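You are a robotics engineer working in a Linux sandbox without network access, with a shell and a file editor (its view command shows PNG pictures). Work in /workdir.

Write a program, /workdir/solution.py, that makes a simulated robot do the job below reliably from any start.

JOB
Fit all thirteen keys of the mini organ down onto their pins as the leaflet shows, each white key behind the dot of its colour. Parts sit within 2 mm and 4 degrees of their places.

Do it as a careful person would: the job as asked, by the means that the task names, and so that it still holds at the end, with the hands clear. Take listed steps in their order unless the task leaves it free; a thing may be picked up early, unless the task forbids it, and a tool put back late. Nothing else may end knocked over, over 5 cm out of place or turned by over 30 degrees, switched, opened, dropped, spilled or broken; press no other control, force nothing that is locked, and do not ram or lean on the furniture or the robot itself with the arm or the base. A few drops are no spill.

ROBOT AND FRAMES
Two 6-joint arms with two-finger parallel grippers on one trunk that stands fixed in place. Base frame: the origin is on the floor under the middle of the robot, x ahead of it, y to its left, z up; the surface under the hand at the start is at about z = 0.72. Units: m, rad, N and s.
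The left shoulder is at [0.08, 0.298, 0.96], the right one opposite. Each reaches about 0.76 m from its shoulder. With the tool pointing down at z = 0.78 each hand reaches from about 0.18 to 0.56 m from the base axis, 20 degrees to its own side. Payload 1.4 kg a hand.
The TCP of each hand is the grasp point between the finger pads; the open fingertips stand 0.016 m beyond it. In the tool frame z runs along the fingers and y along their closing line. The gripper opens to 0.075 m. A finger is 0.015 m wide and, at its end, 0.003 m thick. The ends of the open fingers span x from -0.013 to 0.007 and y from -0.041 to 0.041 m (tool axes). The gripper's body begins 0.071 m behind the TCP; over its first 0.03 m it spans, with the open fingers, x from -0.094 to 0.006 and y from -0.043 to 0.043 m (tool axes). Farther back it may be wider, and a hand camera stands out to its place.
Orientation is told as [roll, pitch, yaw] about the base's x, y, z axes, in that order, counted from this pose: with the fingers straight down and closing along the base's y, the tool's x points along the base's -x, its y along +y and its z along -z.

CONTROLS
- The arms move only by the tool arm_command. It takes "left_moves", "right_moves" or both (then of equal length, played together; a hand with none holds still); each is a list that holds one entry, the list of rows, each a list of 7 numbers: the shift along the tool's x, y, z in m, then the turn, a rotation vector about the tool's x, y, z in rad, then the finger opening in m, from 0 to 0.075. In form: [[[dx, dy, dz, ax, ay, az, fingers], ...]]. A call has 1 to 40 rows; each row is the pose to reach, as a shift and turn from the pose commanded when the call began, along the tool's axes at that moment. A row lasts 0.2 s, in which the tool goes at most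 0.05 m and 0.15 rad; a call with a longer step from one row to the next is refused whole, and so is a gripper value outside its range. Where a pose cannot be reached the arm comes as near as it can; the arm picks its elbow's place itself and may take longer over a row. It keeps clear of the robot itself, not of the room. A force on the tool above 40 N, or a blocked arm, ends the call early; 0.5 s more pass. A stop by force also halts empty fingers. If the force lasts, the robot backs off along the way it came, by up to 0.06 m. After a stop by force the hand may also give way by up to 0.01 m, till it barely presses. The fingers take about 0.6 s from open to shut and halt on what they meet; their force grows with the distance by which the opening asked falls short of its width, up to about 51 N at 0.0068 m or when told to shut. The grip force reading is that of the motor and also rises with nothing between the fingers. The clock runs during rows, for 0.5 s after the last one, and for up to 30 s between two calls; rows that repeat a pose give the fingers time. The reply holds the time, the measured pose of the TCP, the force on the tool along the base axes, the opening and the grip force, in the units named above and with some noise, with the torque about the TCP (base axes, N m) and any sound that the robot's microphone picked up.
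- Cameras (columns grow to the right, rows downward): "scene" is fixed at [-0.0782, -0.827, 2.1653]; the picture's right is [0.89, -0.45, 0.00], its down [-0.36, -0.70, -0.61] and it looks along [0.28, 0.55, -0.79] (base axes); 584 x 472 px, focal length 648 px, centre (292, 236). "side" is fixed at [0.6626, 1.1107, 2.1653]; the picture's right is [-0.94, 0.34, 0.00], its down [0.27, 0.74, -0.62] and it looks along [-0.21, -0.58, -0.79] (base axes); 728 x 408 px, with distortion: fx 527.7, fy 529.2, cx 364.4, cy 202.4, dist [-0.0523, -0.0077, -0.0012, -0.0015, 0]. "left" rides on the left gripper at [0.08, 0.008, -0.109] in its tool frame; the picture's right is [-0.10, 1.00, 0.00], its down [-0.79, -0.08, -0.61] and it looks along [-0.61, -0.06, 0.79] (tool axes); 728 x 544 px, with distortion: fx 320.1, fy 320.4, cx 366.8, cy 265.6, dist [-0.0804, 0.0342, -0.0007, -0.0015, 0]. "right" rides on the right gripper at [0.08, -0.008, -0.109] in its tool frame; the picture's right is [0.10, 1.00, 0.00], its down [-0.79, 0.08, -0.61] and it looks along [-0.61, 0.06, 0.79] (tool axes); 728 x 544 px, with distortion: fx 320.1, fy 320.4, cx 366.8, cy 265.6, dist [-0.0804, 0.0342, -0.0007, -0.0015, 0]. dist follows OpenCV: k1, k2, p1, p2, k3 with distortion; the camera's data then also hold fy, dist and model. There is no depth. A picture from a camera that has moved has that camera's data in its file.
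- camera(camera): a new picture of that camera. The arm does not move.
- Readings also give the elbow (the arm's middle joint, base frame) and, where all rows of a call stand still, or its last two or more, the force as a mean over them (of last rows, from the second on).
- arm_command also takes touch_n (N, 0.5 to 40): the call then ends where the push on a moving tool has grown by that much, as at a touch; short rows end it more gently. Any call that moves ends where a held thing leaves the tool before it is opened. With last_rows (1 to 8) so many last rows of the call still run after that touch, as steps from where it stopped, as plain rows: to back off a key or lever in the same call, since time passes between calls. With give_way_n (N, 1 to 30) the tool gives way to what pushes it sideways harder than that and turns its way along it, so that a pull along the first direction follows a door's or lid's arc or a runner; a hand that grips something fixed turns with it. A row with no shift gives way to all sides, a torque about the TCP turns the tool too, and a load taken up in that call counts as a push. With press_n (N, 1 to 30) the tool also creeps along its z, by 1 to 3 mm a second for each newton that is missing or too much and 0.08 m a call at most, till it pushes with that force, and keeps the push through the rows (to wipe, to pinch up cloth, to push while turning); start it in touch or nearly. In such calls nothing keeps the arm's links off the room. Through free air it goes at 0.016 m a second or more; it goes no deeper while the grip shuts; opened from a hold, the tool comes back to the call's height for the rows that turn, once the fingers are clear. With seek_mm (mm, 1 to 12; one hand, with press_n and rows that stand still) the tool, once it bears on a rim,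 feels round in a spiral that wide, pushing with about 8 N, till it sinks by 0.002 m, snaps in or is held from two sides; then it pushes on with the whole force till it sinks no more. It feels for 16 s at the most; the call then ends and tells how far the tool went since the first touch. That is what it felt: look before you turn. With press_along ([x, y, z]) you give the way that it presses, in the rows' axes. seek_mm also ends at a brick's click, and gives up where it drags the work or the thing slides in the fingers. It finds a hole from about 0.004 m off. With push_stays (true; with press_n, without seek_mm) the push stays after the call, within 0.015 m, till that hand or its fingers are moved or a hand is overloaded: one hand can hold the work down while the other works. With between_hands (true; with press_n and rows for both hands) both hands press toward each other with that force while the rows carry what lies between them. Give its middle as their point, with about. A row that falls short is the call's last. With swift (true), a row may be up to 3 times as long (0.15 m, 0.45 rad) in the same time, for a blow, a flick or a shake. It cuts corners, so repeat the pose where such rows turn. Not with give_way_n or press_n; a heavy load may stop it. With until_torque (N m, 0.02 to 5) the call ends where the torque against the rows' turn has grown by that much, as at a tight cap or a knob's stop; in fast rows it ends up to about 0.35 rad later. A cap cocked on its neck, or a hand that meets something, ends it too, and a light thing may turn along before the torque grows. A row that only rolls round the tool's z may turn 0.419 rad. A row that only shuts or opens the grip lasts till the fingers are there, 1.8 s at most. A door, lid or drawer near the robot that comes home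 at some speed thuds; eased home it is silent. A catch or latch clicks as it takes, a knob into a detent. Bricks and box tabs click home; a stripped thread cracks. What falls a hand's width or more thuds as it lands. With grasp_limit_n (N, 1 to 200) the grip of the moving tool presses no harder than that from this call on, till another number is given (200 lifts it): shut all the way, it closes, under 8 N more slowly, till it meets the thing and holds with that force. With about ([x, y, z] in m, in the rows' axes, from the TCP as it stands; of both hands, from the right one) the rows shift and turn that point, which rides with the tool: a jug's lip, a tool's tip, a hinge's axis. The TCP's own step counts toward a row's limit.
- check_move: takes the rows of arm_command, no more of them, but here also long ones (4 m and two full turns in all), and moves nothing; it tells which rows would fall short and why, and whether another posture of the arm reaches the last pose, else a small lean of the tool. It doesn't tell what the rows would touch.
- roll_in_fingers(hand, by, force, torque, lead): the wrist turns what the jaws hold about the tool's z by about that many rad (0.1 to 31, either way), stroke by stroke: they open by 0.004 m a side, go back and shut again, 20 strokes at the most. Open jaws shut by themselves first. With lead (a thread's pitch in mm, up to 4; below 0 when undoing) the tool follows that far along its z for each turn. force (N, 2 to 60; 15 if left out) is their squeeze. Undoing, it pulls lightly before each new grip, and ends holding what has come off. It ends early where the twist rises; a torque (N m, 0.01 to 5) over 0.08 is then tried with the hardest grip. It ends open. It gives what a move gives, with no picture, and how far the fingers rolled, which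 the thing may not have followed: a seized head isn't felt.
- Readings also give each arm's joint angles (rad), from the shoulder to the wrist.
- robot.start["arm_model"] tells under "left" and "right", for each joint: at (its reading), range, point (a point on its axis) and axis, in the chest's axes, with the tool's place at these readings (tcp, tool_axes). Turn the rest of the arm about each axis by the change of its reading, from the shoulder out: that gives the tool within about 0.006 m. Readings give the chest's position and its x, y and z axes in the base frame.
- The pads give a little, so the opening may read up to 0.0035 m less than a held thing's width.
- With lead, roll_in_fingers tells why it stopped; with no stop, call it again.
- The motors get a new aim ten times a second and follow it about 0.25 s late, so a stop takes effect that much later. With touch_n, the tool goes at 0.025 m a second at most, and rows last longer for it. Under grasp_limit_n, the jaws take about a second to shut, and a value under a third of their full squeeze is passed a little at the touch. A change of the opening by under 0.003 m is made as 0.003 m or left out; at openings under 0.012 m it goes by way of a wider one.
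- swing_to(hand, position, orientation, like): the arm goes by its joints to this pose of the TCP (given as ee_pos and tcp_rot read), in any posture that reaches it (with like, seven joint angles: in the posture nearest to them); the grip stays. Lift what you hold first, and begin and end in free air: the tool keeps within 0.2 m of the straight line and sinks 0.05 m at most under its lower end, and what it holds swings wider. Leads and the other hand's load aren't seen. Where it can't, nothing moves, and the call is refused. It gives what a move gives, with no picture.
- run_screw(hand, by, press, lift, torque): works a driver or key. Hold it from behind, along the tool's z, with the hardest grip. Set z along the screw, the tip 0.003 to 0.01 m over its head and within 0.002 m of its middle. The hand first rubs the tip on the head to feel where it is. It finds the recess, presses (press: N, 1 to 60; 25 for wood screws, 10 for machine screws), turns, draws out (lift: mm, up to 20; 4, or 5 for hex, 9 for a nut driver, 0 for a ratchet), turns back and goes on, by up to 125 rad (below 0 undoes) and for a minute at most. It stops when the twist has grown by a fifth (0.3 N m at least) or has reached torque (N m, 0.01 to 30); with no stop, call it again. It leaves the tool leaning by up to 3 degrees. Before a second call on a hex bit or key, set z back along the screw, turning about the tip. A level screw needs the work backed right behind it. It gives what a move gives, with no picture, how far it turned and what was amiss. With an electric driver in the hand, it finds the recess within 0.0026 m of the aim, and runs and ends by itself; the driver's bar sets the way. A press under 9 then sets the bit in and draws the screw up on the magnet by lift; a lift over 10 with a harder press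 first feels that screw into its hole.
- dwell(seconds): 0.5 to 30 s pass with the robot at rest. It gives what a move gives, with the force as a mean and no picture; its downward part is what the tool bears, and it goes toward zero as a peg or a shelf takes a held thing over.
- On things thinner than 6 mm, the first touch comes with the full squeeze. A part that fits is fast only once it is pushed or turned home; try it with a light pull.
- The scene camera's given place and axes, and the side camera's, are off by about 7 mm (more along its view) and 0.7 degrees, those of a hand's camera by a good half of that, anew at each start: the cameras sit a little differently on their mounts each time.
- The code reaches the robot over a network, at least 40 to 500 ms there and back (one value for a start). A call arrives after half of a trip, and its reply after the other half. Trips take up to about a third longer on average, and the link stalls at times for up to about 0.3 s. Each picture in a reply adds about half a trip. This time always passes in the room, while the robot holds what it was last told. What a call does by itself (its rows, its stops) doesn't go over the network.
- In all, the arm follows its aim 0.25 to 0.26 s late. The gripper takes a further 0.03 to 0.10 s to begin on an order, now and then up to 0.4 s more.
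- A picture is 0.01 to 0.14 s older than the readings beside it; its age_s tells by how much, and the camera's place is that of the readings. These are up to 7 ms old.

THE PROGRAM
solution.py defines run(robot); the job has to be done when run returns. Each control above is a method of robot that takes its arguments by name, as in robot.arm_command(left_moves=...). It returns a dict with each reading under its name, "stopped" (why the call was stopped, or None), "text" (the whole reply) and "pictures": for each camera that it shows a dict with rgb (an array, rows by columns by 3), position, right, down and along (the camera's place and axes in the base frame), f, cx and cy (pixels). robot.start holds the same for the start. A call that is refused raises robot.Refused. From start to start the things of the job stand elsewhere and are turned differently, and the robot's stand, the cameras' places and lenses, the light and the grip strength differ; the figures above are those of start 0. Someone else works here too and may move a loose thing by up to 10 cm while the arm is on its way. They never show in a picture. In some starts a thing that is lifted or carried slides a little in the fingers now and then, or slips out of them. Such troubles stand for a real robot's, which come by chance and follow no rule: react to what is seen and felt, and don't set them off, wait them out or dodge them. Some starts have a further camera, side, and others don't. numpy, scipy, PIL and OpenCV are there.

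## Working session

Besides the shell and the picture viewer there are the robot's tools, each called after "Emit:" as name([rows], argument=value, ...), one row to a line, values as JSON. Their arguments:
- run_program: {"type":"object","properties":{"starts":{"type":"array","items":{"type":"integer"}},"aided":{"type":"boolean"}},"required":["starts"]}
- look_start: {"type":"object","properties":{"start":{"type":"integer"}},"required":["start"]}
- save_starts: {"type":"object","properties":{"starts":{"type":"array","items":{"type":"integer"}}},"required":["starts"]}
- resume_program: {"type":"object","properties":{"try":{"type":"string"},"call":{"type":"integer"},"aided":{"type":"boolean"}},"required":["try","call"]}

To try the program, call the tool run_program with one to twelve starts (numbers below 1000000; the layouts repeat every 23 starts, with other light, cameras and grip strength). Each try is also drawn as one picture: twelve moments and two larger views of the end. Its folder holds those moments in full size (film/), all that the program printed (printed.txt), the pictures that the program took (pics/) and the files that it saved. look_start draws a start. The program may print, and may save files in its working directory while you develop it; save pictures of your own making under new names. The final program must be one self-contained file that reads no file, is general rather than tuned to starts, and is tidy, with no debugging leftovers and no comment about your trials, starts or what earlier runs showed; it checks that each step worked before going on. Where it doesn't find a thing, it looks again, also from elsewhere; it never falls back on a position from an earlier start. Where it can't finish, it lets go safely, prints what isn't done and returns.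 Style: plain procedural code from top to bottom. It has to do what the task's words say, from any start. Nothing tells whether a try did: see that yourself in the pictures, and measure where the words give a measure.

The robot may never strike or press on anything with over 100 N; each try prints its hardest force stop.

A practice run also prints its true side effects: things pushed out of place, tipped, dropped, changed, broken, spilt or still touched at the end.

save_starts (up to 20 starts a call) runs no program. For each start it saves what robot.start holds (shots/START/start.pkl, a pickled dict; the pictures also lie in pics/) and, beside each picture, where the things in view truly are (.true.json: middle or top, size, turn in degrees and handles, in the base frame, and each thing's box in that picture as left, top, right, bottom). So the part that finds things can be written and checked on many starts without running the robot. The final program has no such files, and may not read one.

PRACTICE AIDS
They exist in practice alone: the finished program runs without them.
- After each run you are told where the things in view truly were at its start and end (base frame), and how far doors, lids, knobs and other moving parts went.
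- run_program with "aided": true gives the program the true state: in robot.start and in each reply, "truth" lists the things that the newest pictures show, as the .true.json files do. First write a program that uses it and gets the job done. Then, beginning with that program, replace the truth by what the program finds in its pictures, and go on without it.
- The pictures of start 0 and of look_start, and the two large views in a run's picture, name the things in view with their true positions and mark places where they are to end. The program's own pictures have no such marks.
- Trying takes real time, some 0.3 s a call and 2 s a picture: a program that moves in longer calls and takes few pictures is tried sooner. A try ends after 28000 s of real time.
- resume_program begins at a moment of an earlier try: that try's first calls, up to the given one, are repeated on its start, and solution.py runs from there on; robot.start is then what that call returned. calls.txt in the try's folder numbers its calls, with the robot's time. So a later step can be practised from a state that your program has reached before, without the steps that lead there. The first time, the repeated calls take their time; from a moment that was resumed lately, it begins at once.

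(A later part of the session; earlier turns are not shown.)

```bash
cd /workdir; cat > summ.py <<'E'
import json,glob,pickle,numpy as np
for s in range(10,23):
    things={}
    for c in ['scene','side','left','right']:
        try: t=json.load(open(f'shots/{s}/pics/000_{c}.true.json'))
        except: continue
        for th in t['things']:
            things[(th['name'],tuple(th.get('centre',[])))]=th
    st=pickle.load(open(f'shots/{s}/start.pkl','rb'))
    print('== start',s,list(st['pictures']),st['left_ee_pos'],st['right_ee_pos'])
    o=[]
    for k,th in things.items():
        if 'size' not in th: o.append(str(th)); continue
        o.append(f"{th['name'].split('-')[0].replace(' key','')}({th['centre'][0]},{th['centre'][1]},{th['yaw']:.0f}{'' if not th['tilt'] else ',T%s'%th['tilt']})")
    print(' '.join(o))
E
python3 summ.py
```

```text
== start 10 ['scene', 'right', 'left', 'side'] [0.2635, 0.4589, 0.9898] [0.3484, -0.1861, 0.9432]
red(0.387,0.323,-60) orange(0.637,-0.148,-95) yellow(0.623,0.255,-72) green(0.41,-0.213,-79) blue(0.429,-0.13,-87) purple(0.585,0.36,-60) pink(0.594,-0.225,74) black(0.403,0.229,-83) sharp(0.402,0.17,-67) sharp(0.389,0.094,-88) sharp(0.388,0.034,-86) sharp(0.41,-0.003,-89) sharp(0.399,-0.064,-121) album tin(0.398,0.455,-6) {'name': 'brown mailer right front ear', 'centre': [0.376, 0.672, 0.721], 'handles': [[0.38, 0.651, 0.721]], 'moves': 'turns', 'axis': [-1.0, 0.0, 0.0], 'pivot': [0.374, 0.7, 0.721], 'now': -0.0, 'shut_open': [90.0, 0.0]} {'name': 'brown mailer right inner wall', 'centre': [0.473, 0.581, 0.721], 'handles': [[0.473, 0.553, 0.721]], 'moves': 'turns', 'axis': [-1.0, 0.0, 0.0], 'pivot': [0.473, 0.617, 0.721], 'now': 0.0, 'shut_open': [90.0, 0.0]}
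== start 11 ['scene', 'right', 'left', 'side'] [0.3422, 0.1955, 0.9436] [0.2588, -0.0837, 1.0036]
red(0.426,0.371,-89) orange(0.542,-0.121,-85) yellow(0.567,0.24,-100) green(0.361,-0.205,-86) blue(0.351,-0.13,-101) purple(0.558,0.31,-98) pink(0.529,-0.188,-85) black(0.389,0.208,87) sharp(0.324,0.142,81) sharp(0.318,0.083,-88) sharp(0.312,0.049,-89) sharp(0.324,-0.011,-77) sharp(0.353,-0.061,-75) key frame(0.522,0.05,-90) album tin(0.348,0.455,-6) badge box(0.463,0.455,7)
== start 12 ['scene', 'right', 'left', 'side'] [0.3186, 0.2344, 1.0177] [0.2687, -0.0458, 0.9428]
red(0.364,0.434,94) orange(0.56,-0.08,-77) yellow(0.535,0.277,-79) green(0.293,-0.13,-107) blue(0.285,-0.059,-87) purple(0.479,0.346,-82) pink(0.45,-0.159,-113) black(0.323,0.28,-92) sharp(0.279,0.241,88) sharp(0.267,0.156,-120) sharp(0.304,0.099,-81) sharp(0.273,0.064,-90) sharp(0.264,0.008,-101) key frame(0.472,0.1,-90) album tin(0.298,0.505,-6) badge box(0.413,0.505,7)
== start 13 ['scene', 'right', 'left', 'side'] [0.3294, 0.0648, 0.944] [0.3238, -0.2254, 0.9438]
red(0.418,0.205,-102) orange(0.541,-0.201,-91) yellow(0.568,0.105,-92) green(0.389,-0.296,-91) blue(0.355,-0.228,-91) purple(0.573,0.197,-76) pink(0.553,-0.312,55) black(0.379,0.129,-101) sharp(0.352,0.06,-76) sharp(0.316,0.011,-78) sharp(0.314,-0.035,-103) sharp(0.319,-0.091,-98) sharp(0.307,-0.165,130) key frame(0.522,-0.05,-90) album tin(0.348,0.355,-6) badge box(0.463,0.355,7)
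== start 14 ['scene', 'right', 'left', 'side'] [0.2681, 0.0506, 0.9449] [0.3276, -0.2192, 0.9975]
red(0.334,0.275,-110) orange(0.522,-0.166,-95) yellow(0.476,0.172,-88) green(0.303,-0.287,-81) blue(0.311,-0.182,-99) purple(0.499,0.234,-97) pink(0.623,-0.258,-101) black(0.288,0.193,-96) sharp(0.286,0.106,-93) sharp(0.283,0.034,-87) sharp(0.307,-0.004,-91) sharp(0.268,-0.053,-95) sharp(0.311,-0.11,-82) key frame(0.472,0.0,-90) album tin(0.298,0.405,-6) badge box(0.413,0.405,7)
== start 15 ['scene', 'right', 'left', 'side'] [0.3196, 0.0882, 0.9442] [0.336, -0.2068, 0.9814]
red(0.334,0.284,-70) orange(0.514,-0.164,-97) yellow(0.522,0.172,-117) green(0.316,-0.272,-73) blue(0.339,-0.149,-80) purple(0.496,0.269,-80) pink(0.478,-0.266,120) black(0.309,0.153,-89) sharp(0.29,0.094,-93) sharp(0.304,0.051,-95) sharp(0.277,0.003,-92) sharp(0.276,-0.043,-79) sharp(0.275,-0.092,-107) key frame(0.472,0.0,-90) album tin(0.298,0.405,-6) badge box(0.413,0.405,7)
== start 16 ['scene', 'right', 'left', 'side'] [0.3291, 0.2201, 0.9747] [0.3215, -0.0922, 0.9434]
red(0.437,0.387,-101) orange(0.602,-0.082,-104) yellow(0.536,0.32,-93) green(0.399,-0.183,-80) blue(0.44,-0.093,-81) purple(0.688,0.332,-94) pink(0.562,-0.167,-79) black(0.383,0.271,-91) sharp(0.388,0.189,-95) sharp(0.366,0.134,-87) sharp(0.384,0.1,-91) sharp(0.383,0.059,-73) sharp(0.394,-0.014,59) key frame(0.572,0.1,-90) album tin(0.398,0.505,-6) badge box(0.513,0.505,7)
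== start 17 ['scene', 'right', 'left', 'side'] [0.3042, 0.1382, 1.0104] [0.3171, -0.1083, 0.9896]
red(0.376,0.342,-57) orange(0.527,-0.138,-106) yellow(0.561,0.221,-100) green(0.346,-0.23,-89) blue(0.355,-0.126,-78) purple(0.539,0.303,-103) pink(0.516,-0.222,-74) black(0.381,0.197,-91) sharp(0.363,0.144,110) sharp(0.317,0.095,-95) sharp(0.347,0.058,-92) sharp(0.347,0.012,-85) sharp(0.329,-0.051,-92) key frame(0.522,0.05,-90) album tin(0.348,0.455,-6)
== start 18 ['scene', 'right', 'left', 'side'] [0.2982, 0.153, 0.9833] [0.3013, -0.1443, 0.9718]
red(0.255,0.309,-77) orange(0.44,-0.102,-91) yellow(0.424,0.197,-91) green(0.259,-0.217,-98) blue(0.25,-0.137,-88) purple(0.453,0.281,-96) pink(0.465,-0.24,163) black(0.261,0.239,-91) sharp(0.257,0.16,81) sharp(0.209,0.117,-82) sharp(0.24,0.06,-101) sharp(0.229,-0.021,-93) sharp(0.253,-0.084,88) key frame(0.422,0.05,-90) trackball ball(0.482,0.37,2) odds dish(0.482,0.37,13)
== start 19 ['scene', 'right', 'left', 'side'] [0.3308, 0.2165, 0.9438] [0.3116, -0.1181, 0.9708]
red(0.404,0.343,-107) orange(0.583,-0.075,-87) yellow(0.555,0.275,-96) green(0.356,-0.163,-79) blue(0.349,-0.081,-94) purple(0.561,0.341,-78) pink(0.566,-0.17,-129) black(0.389,0.261,-98) sharp(0.328,0.198,-100) sharp(0.322,0.151,-105) sharp(0.31,0.105,-88) sharp(0.322,0.044,-100) sharp(0.324,-0.019,60) key frame(0.522,0.1,-90) album tin(0.348,0.505,-6) badge box(0.463,0.505,7)
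== start 20 ['scene', 'right', 'left', 'side'] [0.2698, 0.0304, 0.9494] [0.3098, -0.2453, 1.0234]
red(0.295,0.206,-58) orange(0.516,-0.214,-96) yellow(0.504,0.121,-80) green(0.323,-0.316,-86) blue(0.336,-0.251,-85) purple(0.515,0.188,-100) pink(0.506,-0.307,-94) black(0.305,0.11,-89) sharp(0.276,0.048,-77) sharp(0.261,-0.004,-101) sharp(0.267,-0.052,-105) sharp(0.291,-0.109,-94) sharp(0.264,-0.178,-126) key frame(0.472,-0.05,-90) album tin(0.298,0.355,-6) badge box(0.413,0.355,7)
== start 21 ['scene', 'right', 'left', 'side'] [0.3241, 0.2731, 0.9429] [0.2713, -0.0226, 0.966]
red(0.395,0.459,-55) orange(0.525,-0.018,-91) yellow(0.488,0.317,-113) green(0.338,-0.102,-119) blue(0.335,-0.02,-92) purple(0.539,0.433,-61) pink(0.5,-0.111,-116) black(0.337,0.32,72) sharp(0.31,0.243,-84) sharp(0.328,0.186,-93) sharp(0.315,0.151,-95) sharp(0.309,0.115,-91) sharp(0.336,0.076,-99) key frame(0.522,0.15,-90) album tin(0.348,0.555,-6) badge box(0.463,0.555,7)
== start 22 ['scene', 'right', 'left', 'side'] [0.3548, 0.2536, 0.9433] [0.2575, -0.0893, 0.994]
red(0.322,0.387,-104) orange(0.51,-0.048,-93) yellow(0.515,0.264,-95) green(0.34,-0.15,-84) blue(0.342,-0.055,-75) purple(0.486,0.395,-58) pink(0.52,-0.161,-69) black(0.305,0.269,-90) sharp(0.287,0.208,-70) sharp(0.276,0.134,-84) sharp(0.274,0.097,-88) sharp(0.276,0.052,-99) sharp(0.266,0.006,-96) key frame(0.472,0.1,-90) album tin(0.298,0.505,-6) badge box(0.413,0.505,7)
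```

```bash
cd /workdir; python3 -c "
import cv2,numpy as np
ims=[cv2.imread(f'shots/{s}/pics/000_scene.png') for s in range(12)]
print([i.shape for i in ims])
ims=[cv2.resize(i,(584,472)) for i in ims]
g=np.vstack([np.hstack(ims[i*3:i*3+3]) for i in range(3)])
cv2.imwrite('v/scenes.png',g)
"
```

```text
[(472, 584, 3), (472, 584, 3), (472, 584, 3), (472, 584, 3), (472, 584, 3), (472, 584, 3), (472, 584, 3), (472, 584, 3), (472, 584, 3), (472, 584, 3), (472, 584, 3), (472, 584, 3)]
```

View /workdir/v/scenes.png

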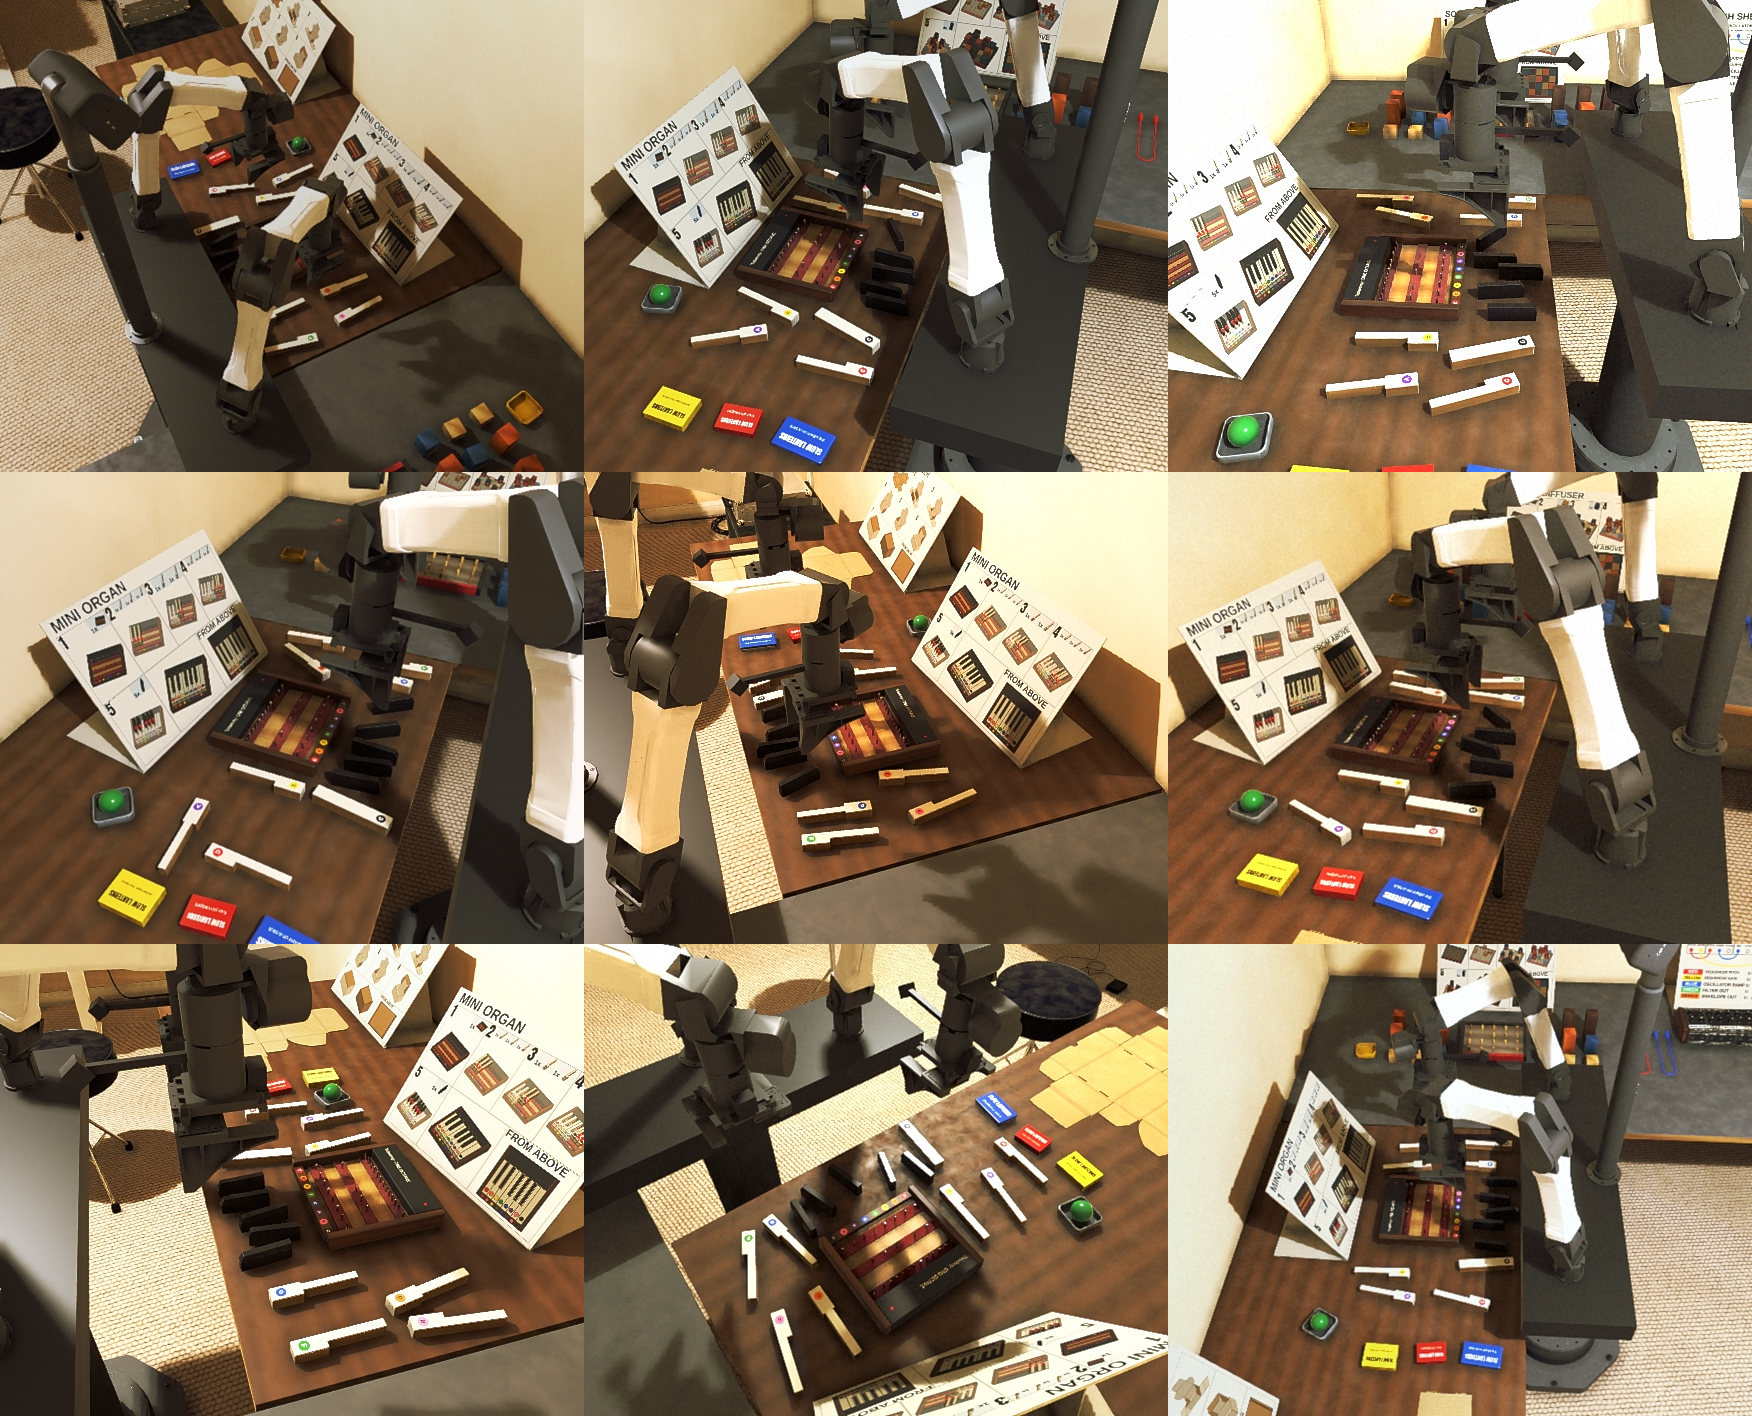

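```bash
cd /workdir; cat > lib0.py <<'E'
import numpy as np, pickle, cv2, time
from scipy.spatial.transform import Rotation as Rot
R0=np.diag([-1.,1.,-1.])
def rpy2R(r): return Rot.from_euler('xyz',r).as_matrix()@R0
def R2rpy(R): return Rot.from_matrix(R@R0.T).as_euler('xyz')
S={}
LOG=[]
def init(robot):
    S['robot']=robot; S['last']=robot.start
    for h in ('left','right'):
        S[h]=dict(p=np.array(robot.start[h+'_ee_pos']),R=rpy2R(robot.start[h+'_tcp_rot']),g=0.075)
def rows_to(h,p,R,g,step=0.04,astep=0.12,hold=0):
    c=S[h]
    d=c['R'].T@(np.array(p)-c['p']); w=Rot.from_matrix(c['R'].T@R).as_rotvec()
    n=max(1,int(np.ceil(max(np.linalg.norm(d)/step,np.linalg.norm(w)/astep))))
    rows=[[*map(float,d*i/n),*map(float,w*i/n),float(g)] for i in range(1,n+1)]
    return rows+[rows[-1]]*hold
def move(h,p=None,rpy=None,g=None,step=0.04,hold=0,R=None,**kw):
    c=S[h]
    p=c['p'] if p is None else np.array(p,float)
    if R is None: R=c['R'] if rpy is None else rpy2R(rpy)
    g=c['g'] if g is None else g
    r=S['robot'].arm_command(**{h+'_moves':[rows_to(h,p,R,g,step,hold=hold)]},**kw)
    c.update(p=p,R=R,g=g); S['last']=r
    print(h,'cmd',np.round(p,4),np.round(R2rpy(R),3),'got',r[h+'_ee_pos'],r[h+'_tcp_rot'],'F',r[h+'_contact_force'],'gap',r[h+'_finger_gap'],r[h+'_grip_force'],'t',r['clock'],r['stopped'],list(r.get('pictures',{})))
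    return r
def snap(cam,name):
    r=S['robot'].camera(camera=cam)
    pickle.dump(dict(r=r,last={k:v for k,v in S['last'].items() if k!='pictures'}),open(name+'.pkl','wb'))
    return r
E
cat > exp1.py <<'E'
def run(robot):
    init(robot)
    print(robot.start.keys())
    r=move('right',[0.3,-0.3,0.98])
    print(r['text']); print(r.keys())
    r=move('left',[0.45,0.10,1.0],[0,-0.45,0])
    r=snap('left','leaf0'); print(r['text']); print(r.keys())
    move('left',[0.53,0.18,0.98],[0,-0.45,0]); snap('left','leaf1')
    move('left',[0.53,0.02,0.98],[0,-0.45,0]); snap('left','leaf2')
    move('left',[0.50,0.18,0.88],[0,-0.45,0]); snap('left','leaf3')
    move('left',[0.50,0.02,0.88],[0,-0.45,0]); snap('left','leaf4')
    move('left',[0.45,0.05,0.86],[0,0,0]); snap('left','fr0')
    move('left',[0.45,0.05,0.80],[0,0,0]); snap('left','fr1')
    move('left',[0.50,0.05,0.82],[0,0.4,0]); snap('left','fr2')
    move('left',[0.33,0.05,0.80],[0,0,0]); snap('left','sh0')
    move('left',[0.33,0.25,0.80],[0,0,0]); snap('left','k0')
E
cat lib0.py exp1.py > solution.py
```

```text
(no output)
```

Emit:
run_program(starts=[1], aided=true)

```text
start 1: the program ran to its end; ended at 27 s after 21 calls; force stops 0; side effects: ok top c is still touched; picture: runs/003_start1/film.png
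truly, at the start (base frame, m): red-dot key middle [0.305, 0.306, 0.73], turned -87.0 degrees; orange-dot key middle [0.504, -0.108, 0.73], turned -92.0 degrees; yellow-dot key middle [0.483, 0.213, 0.73], turned -102.0 degrees; green-dot key middle [0.287, -0.226, 0.73], turned -101.0 degrees; blue-dot key middle [0.34, -0.137, 0.73], turned -87.0 degrees; purple-dot key middle [0.511, 0.306, 0.73], turned -59.0 degrees; pink-dot key middle [0.482, -0.213, 0.73], turned -107.0 degrees; black-dot key middle [0.316, 0.219, 0.73], turned -107.0 degrees; sharp key middle [0.264, 0.136, 0.736], turned -89.0 degrees; sharp key middle [0.287, 0.105, 0.736], turned -90.0 degrees; sharp key middle [0.278, 0.054, 0.736], turned -83.0 degrees; sharp key middle [0.289, 0.011, 0.736], turned -92.0 degrees; sharp key middle [0.313, -0.068, 0.736], turned 36.0 degrees; key frame middle [0.472, 0.05, 0.736], turned -90.0 degrees; leaflet middle [0.704, -0.013, 0.853], turned -92.0 degrees; album tin middle [0.298, 0.455, 0.728], turned -6.0 degrees
truly, at the end (base frame, m): red-dot key middle [0.303, 0.36, 0.73], turned -92.0 degrees; orange-dot key middle [0.504, -0.108, 0.73], turned -92.0 degrees; yellow-dot key middle [0.483, 0.213, 0.73], turned -102.0 degrees; green-dot key middle [0.287, -0.226, 0.73], turned -101.0 degrees; blue-dot key middle [0.34, -0.137, 0.73], turned -87.0 degrees; purple-dot key middle [0.511, 0.306, 0.73], turned -59.0 degrees; pink-dot key middle [0.482, -0.213, 0.73], turned -107.0 degrees; black-dot key middle [0.317, 0.341, 0.73], turned -85.0 degrees; sharp key middle [0.225, 0.162, 0.726], turned 115.0 degrees; sharp key middle [0.277, 0.159, 0.734], turned -21.0 degrees; sharp key middle [0.237, 0.048, 0.736], turned -83.0 degrees; sharp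 key middle [0.289, 0.011, 0.736], turned -92.0 degrees; sharp key middle [0.313, -0.068, 0.736], turned 36.0 degrees; album tin middle [0.298, 0.455, 0.728], turned -6.0 degrees; badge box middle [0.413, 0.455, 0.728], turned 7.0 degrees; demo tape box middle [0.528, 0.47, 0.728], turned -2.0 degrees
_joint angles: [0.585, 0.36, 0.0, 1.545, 1.243, 1.58, 0.585]
left_elbow: [0.1541, 0.2379, 1.207]
right_ee_pos: [0.3039, -0.2996, 0.9778]
right_tcp_rot: [-0.002, 0.0, -0.002]
right_contact_force: [1.8, 0.3, 0.3]
right_ft_torque: [-0.01, -0.02, 0.0]
right_finger_gap: 0.0751
right_grip_force: 0.1
right_joint angles: [0.002, 0.059, 0.0, 1.773, 1.309, 1.573, 0.003]
right_elbow: [0.096, -0.3001, 1.2239]
right joints allow a turn about the tool's z of: [2.094, -2.094]
chest position: [0.0, -0.0001, 0.9601]
chest axes: [[1.0, 0.0, 0.0], [0.0, 1.0, 0.0], [0.0, 0.0, 1.0]]
dict_keys(['stopped', 'text', 'clock', 'left_ee_pos', 'left_tcp_rot', 'left_contact_force', 'left_ft_torque', 'left_finger_gap', 'left_grip_force', 'left_joint angles', 'left_elbow', 'right_ee_pos', 'right_tcp_rot', 'right_contact_force', 'right_ft_torque', 'right_finger_gap', 'right_grip_force', 'right_joint angles', 'right_elbow', "right joints allow a turn about the tool's z of", 'chest position', 'chest axes', 'truth', 'pictures'])
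left cmd [0.45 0.1  1.  ] [ 0.   -0.45  0.  ] got [0.446, 0.0973, 0.9976] [-0.007, -0.443, 0.009] F [-0.2, -0.7, -0.1] gap 0.0751 0.0 t 3.4 None []
taken
dict_keys(['stopped', 'text', 'taken', 'truth', 'pictures'])
left cmd [0.53 0.18 0.98] [ 0.   -0.45  0.  ] got [0.5285, 0.1788, 0.9774] [0.002, -0.447, 0.009] F [0.0, 0.4, -0.8] gap 0.0751 0.2 t 5.8 None []
left cmd [0.53 0.02 0.98] [ 0.   -0.45  0.  ] got [0.5234, 0.0571, 0.9704] [0.012, -0.426, -0.009] F [-0.6, 0.5, -0.6] gap 0.0751 0.2 t 8.3 None []
left cmd [0.5  0.18 0.88] [ 0.   -0.45  0.  ] got [0.5, 0.2155, 0.8794] [0.001, -0.466, 0.005] F [1.1, -1.0, 0.1] gap 0.0751 0.0 t 11.1 None []
left cmd [0.5  0.02 0.88] [ 0.   -0.45  0.  ] got [0.4987, 0.0558, 0.8782] [-0.003, -0.452, 0.0] F [-3.8, 1.7, 0.0] gap 0.0751 0.0 t 13.6 None []
left cmd [0.45 0.05 0.86] [0. 0. 0.] got [0.4495, 0.0862, 0.8612] [0.002, -0.011, 0.005] F [1.8, -1.6, 0.4] gap 0.0751 0.1 t 16.1 None []
left cmd [0.45 0.05 0.8 ] [0. 0. 0.] got [0.4504, 0.087, 0.7996] [0.002, -0.011, -0.002] F [0.0, 0.7, 0.9] gap 0.0751 0.1 t 18.3 None []
left cmd [0.5  0.05 0.82] [0.  0.4 0. ] got [0.463, 0.0886, 0.8048] [0.012, 0.157, 0.004] F [-2.4, 1.1, 1.2] gap 0.0751 0.0 t 20.5 None []
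left cmd [0.33 0.05 0.8 ] [0. 0. 0.] got [0.3267, 0.0799, 0.7547] [-0.046, -0.316, 0.016] F [3.0, -0.1, 2.0] gap 0.0751 0.0 t 23.3 None []
left cmd [0.33 0.25 0.8 ] [0. 0. 0.] got [0.3099, 0.2858, 0.741] [-0.002, -0.257, 0.002] F [1.8, -0.8, -1.5] gap 0.0751 0.0 t 26.0 None []
```

```bash
cd /workdir; ls -R runs/003_start1; cat runs/003_start1/calls.txt | cut -c1-300; head -30 runs/003_start1/printed.txt
```

```text
runs/003_start1:
calls.txt
film
film.png
fr0.pkl
fr1.pkl
fr2.pkl
k0.pkl
leaf0.pkl
leaf1.pkl
leaf2.pkl
leaf3.pkl
leaf4.pkl
pics
printed.txt
sh0.pkl
solution.py

runs/003_start1/film:
00_0s.png
01_0s.png
02_6s.png
03_6s.png
04_11s.png
05_11s.png
06_16s.png
07_16s.png
08_23s.png
09_23s.png
10_27s.png
11_27s.png

runs/003_start1/pics:
000_left.json
000_left.png
000_right.json
000_right.png
000_scene.json
000_scene.png
000_side.json
000_side.png
003_left.json
003_left.png
006_left.json
006_left.png
008_left.json
008_left.png
011_left.json
011_left.png
013_left.json
013_left.png
016_left.json
016_left.png
018_left.json
018_left.png
020_left.json
020_left.png
023_left.json
023_left.png
025_left.json
025_left.png
1 1.6 s arm_command
2 3.4 s arm_command
3 4.0 s camera
4 5.8 s arm_command
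5 6.3 s camera
6 8.3 s arm_command
7 8.8 s camera
8 11.1 s arm_command
9 11.6 s camera
10 13.6 s arm_command
11 14.1 s camera
12 16.1 s arm_command
13 16.6 s camera
14 18.3 s arm_command
15 18.9 s camera
16 20.5 s arm_command
17 21.0 s camera
18 23.3 s arm_command
19 23.8 s camera
20 26.0 s arm_command
21 26.5 s camera
dict_keys(['stopped', 'text', 'clock', 'left_ee_pos', 'left_tcp_rot', 'left_contact_force', 'left_ft_torque', 'left_finger_gap', 'left_grip_force', 'left_joint angles', 'left_elbow', 'right_ee_pos', 'right_tcp_rot', 'right_contact_force', 'right_ft_torque', 'right_finger_gap', 'right_grip_force', 'right_joint angles', 'right_elbow', 'chest position', 'chest axes', 'truth', 'pictures', 'arm_model'])
right cmd [ 0.3  -0.3   0.98] [0.002 0.003 0.   ] got [0.3039, -0.2996, 0.9778] [-0.002, 0.0, -0.002] F [1.8, 0.3, 0.3] gap 0.0751 0.1 t 1.6 None []
clock: 1.6
left_ee_pos: [0.3191, 0.101, 0.9436]
left_tcp_rot: [0.01, 0.0, 0.0]
left_contact_force: [-1.0, 0.1, 0.1]
left_ft_torque: [-0.01, 0.0, -0.01]
left_finger_gap: 0.0751
left_grip_force: 0.1
left_joint angles: [0.585, 0.36, 0.0, 1.545, 1.243, 1.58, 0.585]
left_elbow: [0.1541, 0.2379, 1.207]
right_ee_pos: [0.3039, -0.2996, 0.9778]
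right_tcp_rot: [-0.002, 0.0, -0.002]
right_contact_force: [1.8, 0.3, 0.3]
right_ft_torque: [-0.01, -0.02, 0.0]
right_finger_gap: 0.0751
right_grip_force: 0.1
right_joint angles: [0.002, 0.059, 0.0, 1.773, 1.309, 1.573, 0.003]
right_elbow: [0.096, -0.3001, 1.2239]
right joints allow a turn about the tool's z of: [2.094, -2.094]
chest position: [0.0, -0.0001, 0.9601]
chest axes: [[1.0, 0.0, 0.0], [0.0, 1.0, 0.0], [0.0, 0.0, 1.0]]
dict_keys(['stopped', 'text', 'clock', 'left_ee_pos', 'left_tcp_rot', 'left_contact_force', 'left_ft_torque', 'left_finger_gap', 'left_grip_force', 'left_joint angles', 'left_elbow', 'right_ee_pos', 'right_tcp_rot', 'right_contact_force', 'right_ft_torque', 'right_finger_gap', 'right_grip_force', 'right_joint angles', 'right_elbow', "right joints allow a turn about the tool's z of", 'chest position', 'chest axes', 'truth', 'pictures'])
left cmd [0.45 0.1  1.  ] [ 0.   -0.45  0.  ] got [0.446, 0.0973, 0.9976] [-0.007, -0.443, 0.009] F [-0.2, -0.7, -0.1] gap 0.0751 0.0 t 3.4 None []
taken
dict_keys(['stopped', 'text', 'taken', 'truth', 'pictures'])
left cmd [0.53 0.18 0.98] [ 0.   -0.45  0.  ] got [0.5285, 0.1788, 0.9774] [0.002, -0.447, 0.009] F [0.0, 0.4, -0.8] gap 0.0751 0.2 t 5.8 None []
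left cmd [0.53 0.02 0.98] [ 0.   -0.45  0.  ] got [0.5234, 0.0571, 0.9704] [0.012, -0.426, -0.009] F [-0.6, 0.5, -0.6] gap 0.0751 0.2 t 8.3 None []
left cmd [0.5  0.18 0.88] [ 0.   -0.45  0.  ] got [0.5, 0.2155, 0.8794] [0.001, -0.466, 0.005] F [1.1, -1.0, 0.1] gap 0.0751 0.0 t 11.1 None []
left cmd [0.5  0.02 0.88] [ 0.   -0.45  0.  ] got [0.4987, 0.0558, 0.8782] [-0.003, -0.452, 0.0] F [-3.8, 1.7, 0.0] gap 0.0751 0.0 t 13.6 None []
```

View /workdir/runs/003_start1/film.png

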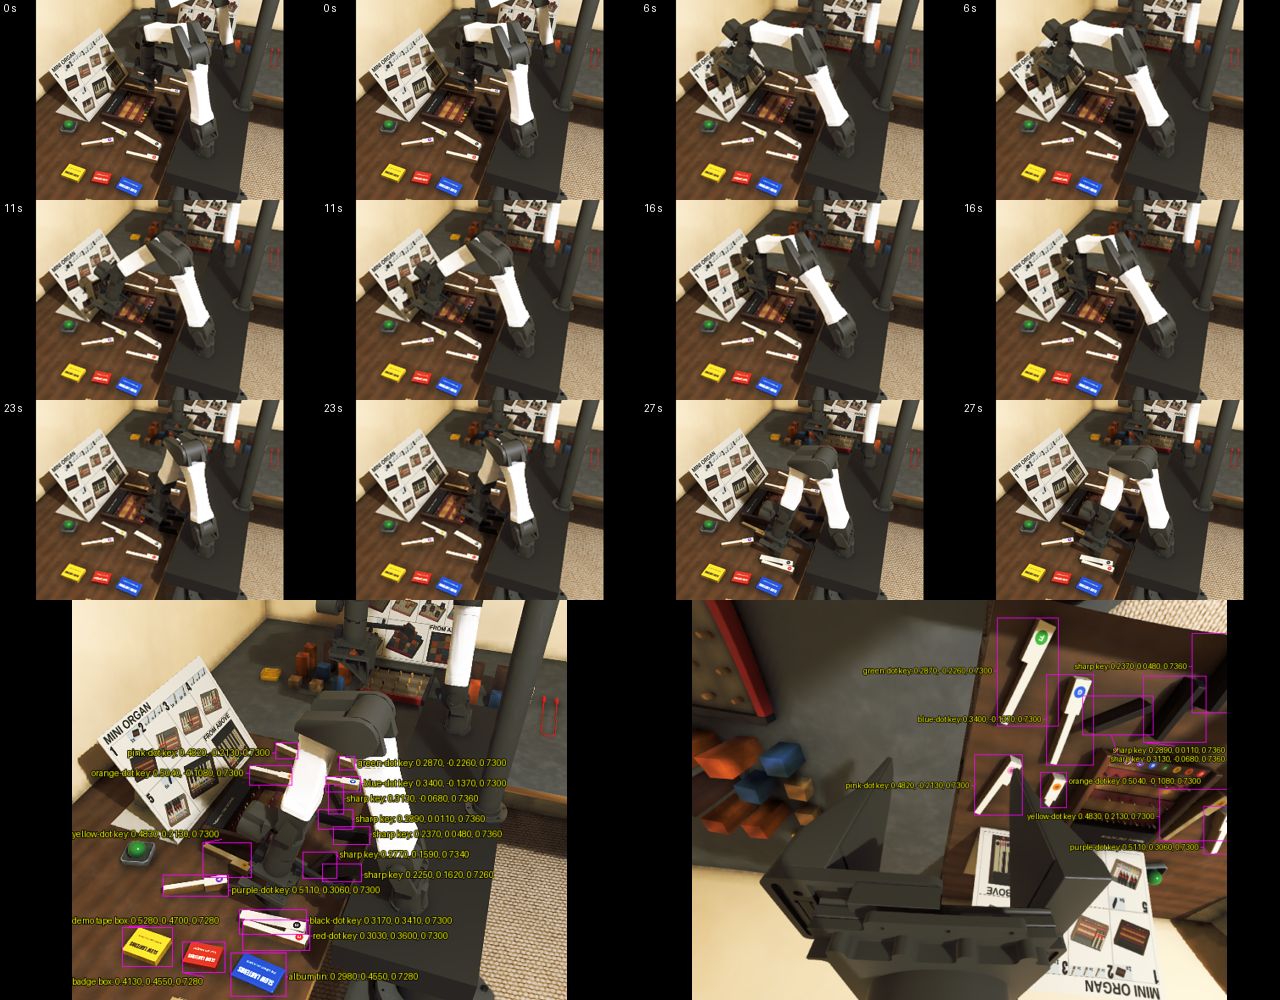

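```bash
cd /workdir; python3 -c "
import cv2,numpy as np
d='runs/003_start1/pics/'
ims=[cv2.rotate(cv2.imread(d+n+'_left.png'),cv2.ROTATE_180) for n in ['003','006','008','011','013','016']]
g=np.vstack([np.hstack(ims[i*2:i*2+2]) for i in range(3)])
cv2.imwrite('v/a.png',g)
ims=[cv2.rotate(cv2.imread(d+n+'_left.png'),cv2.ROTATE_180) for n in ['018','020']]
g=np.vstack([cv2.resize(i,None,fx=2,fy=2,interpolation=cv2.INTER_CUBIC)[300:] for i in ims])
cv2.imwrite('v/b.png',g)
"
```

```text
(no output)
```

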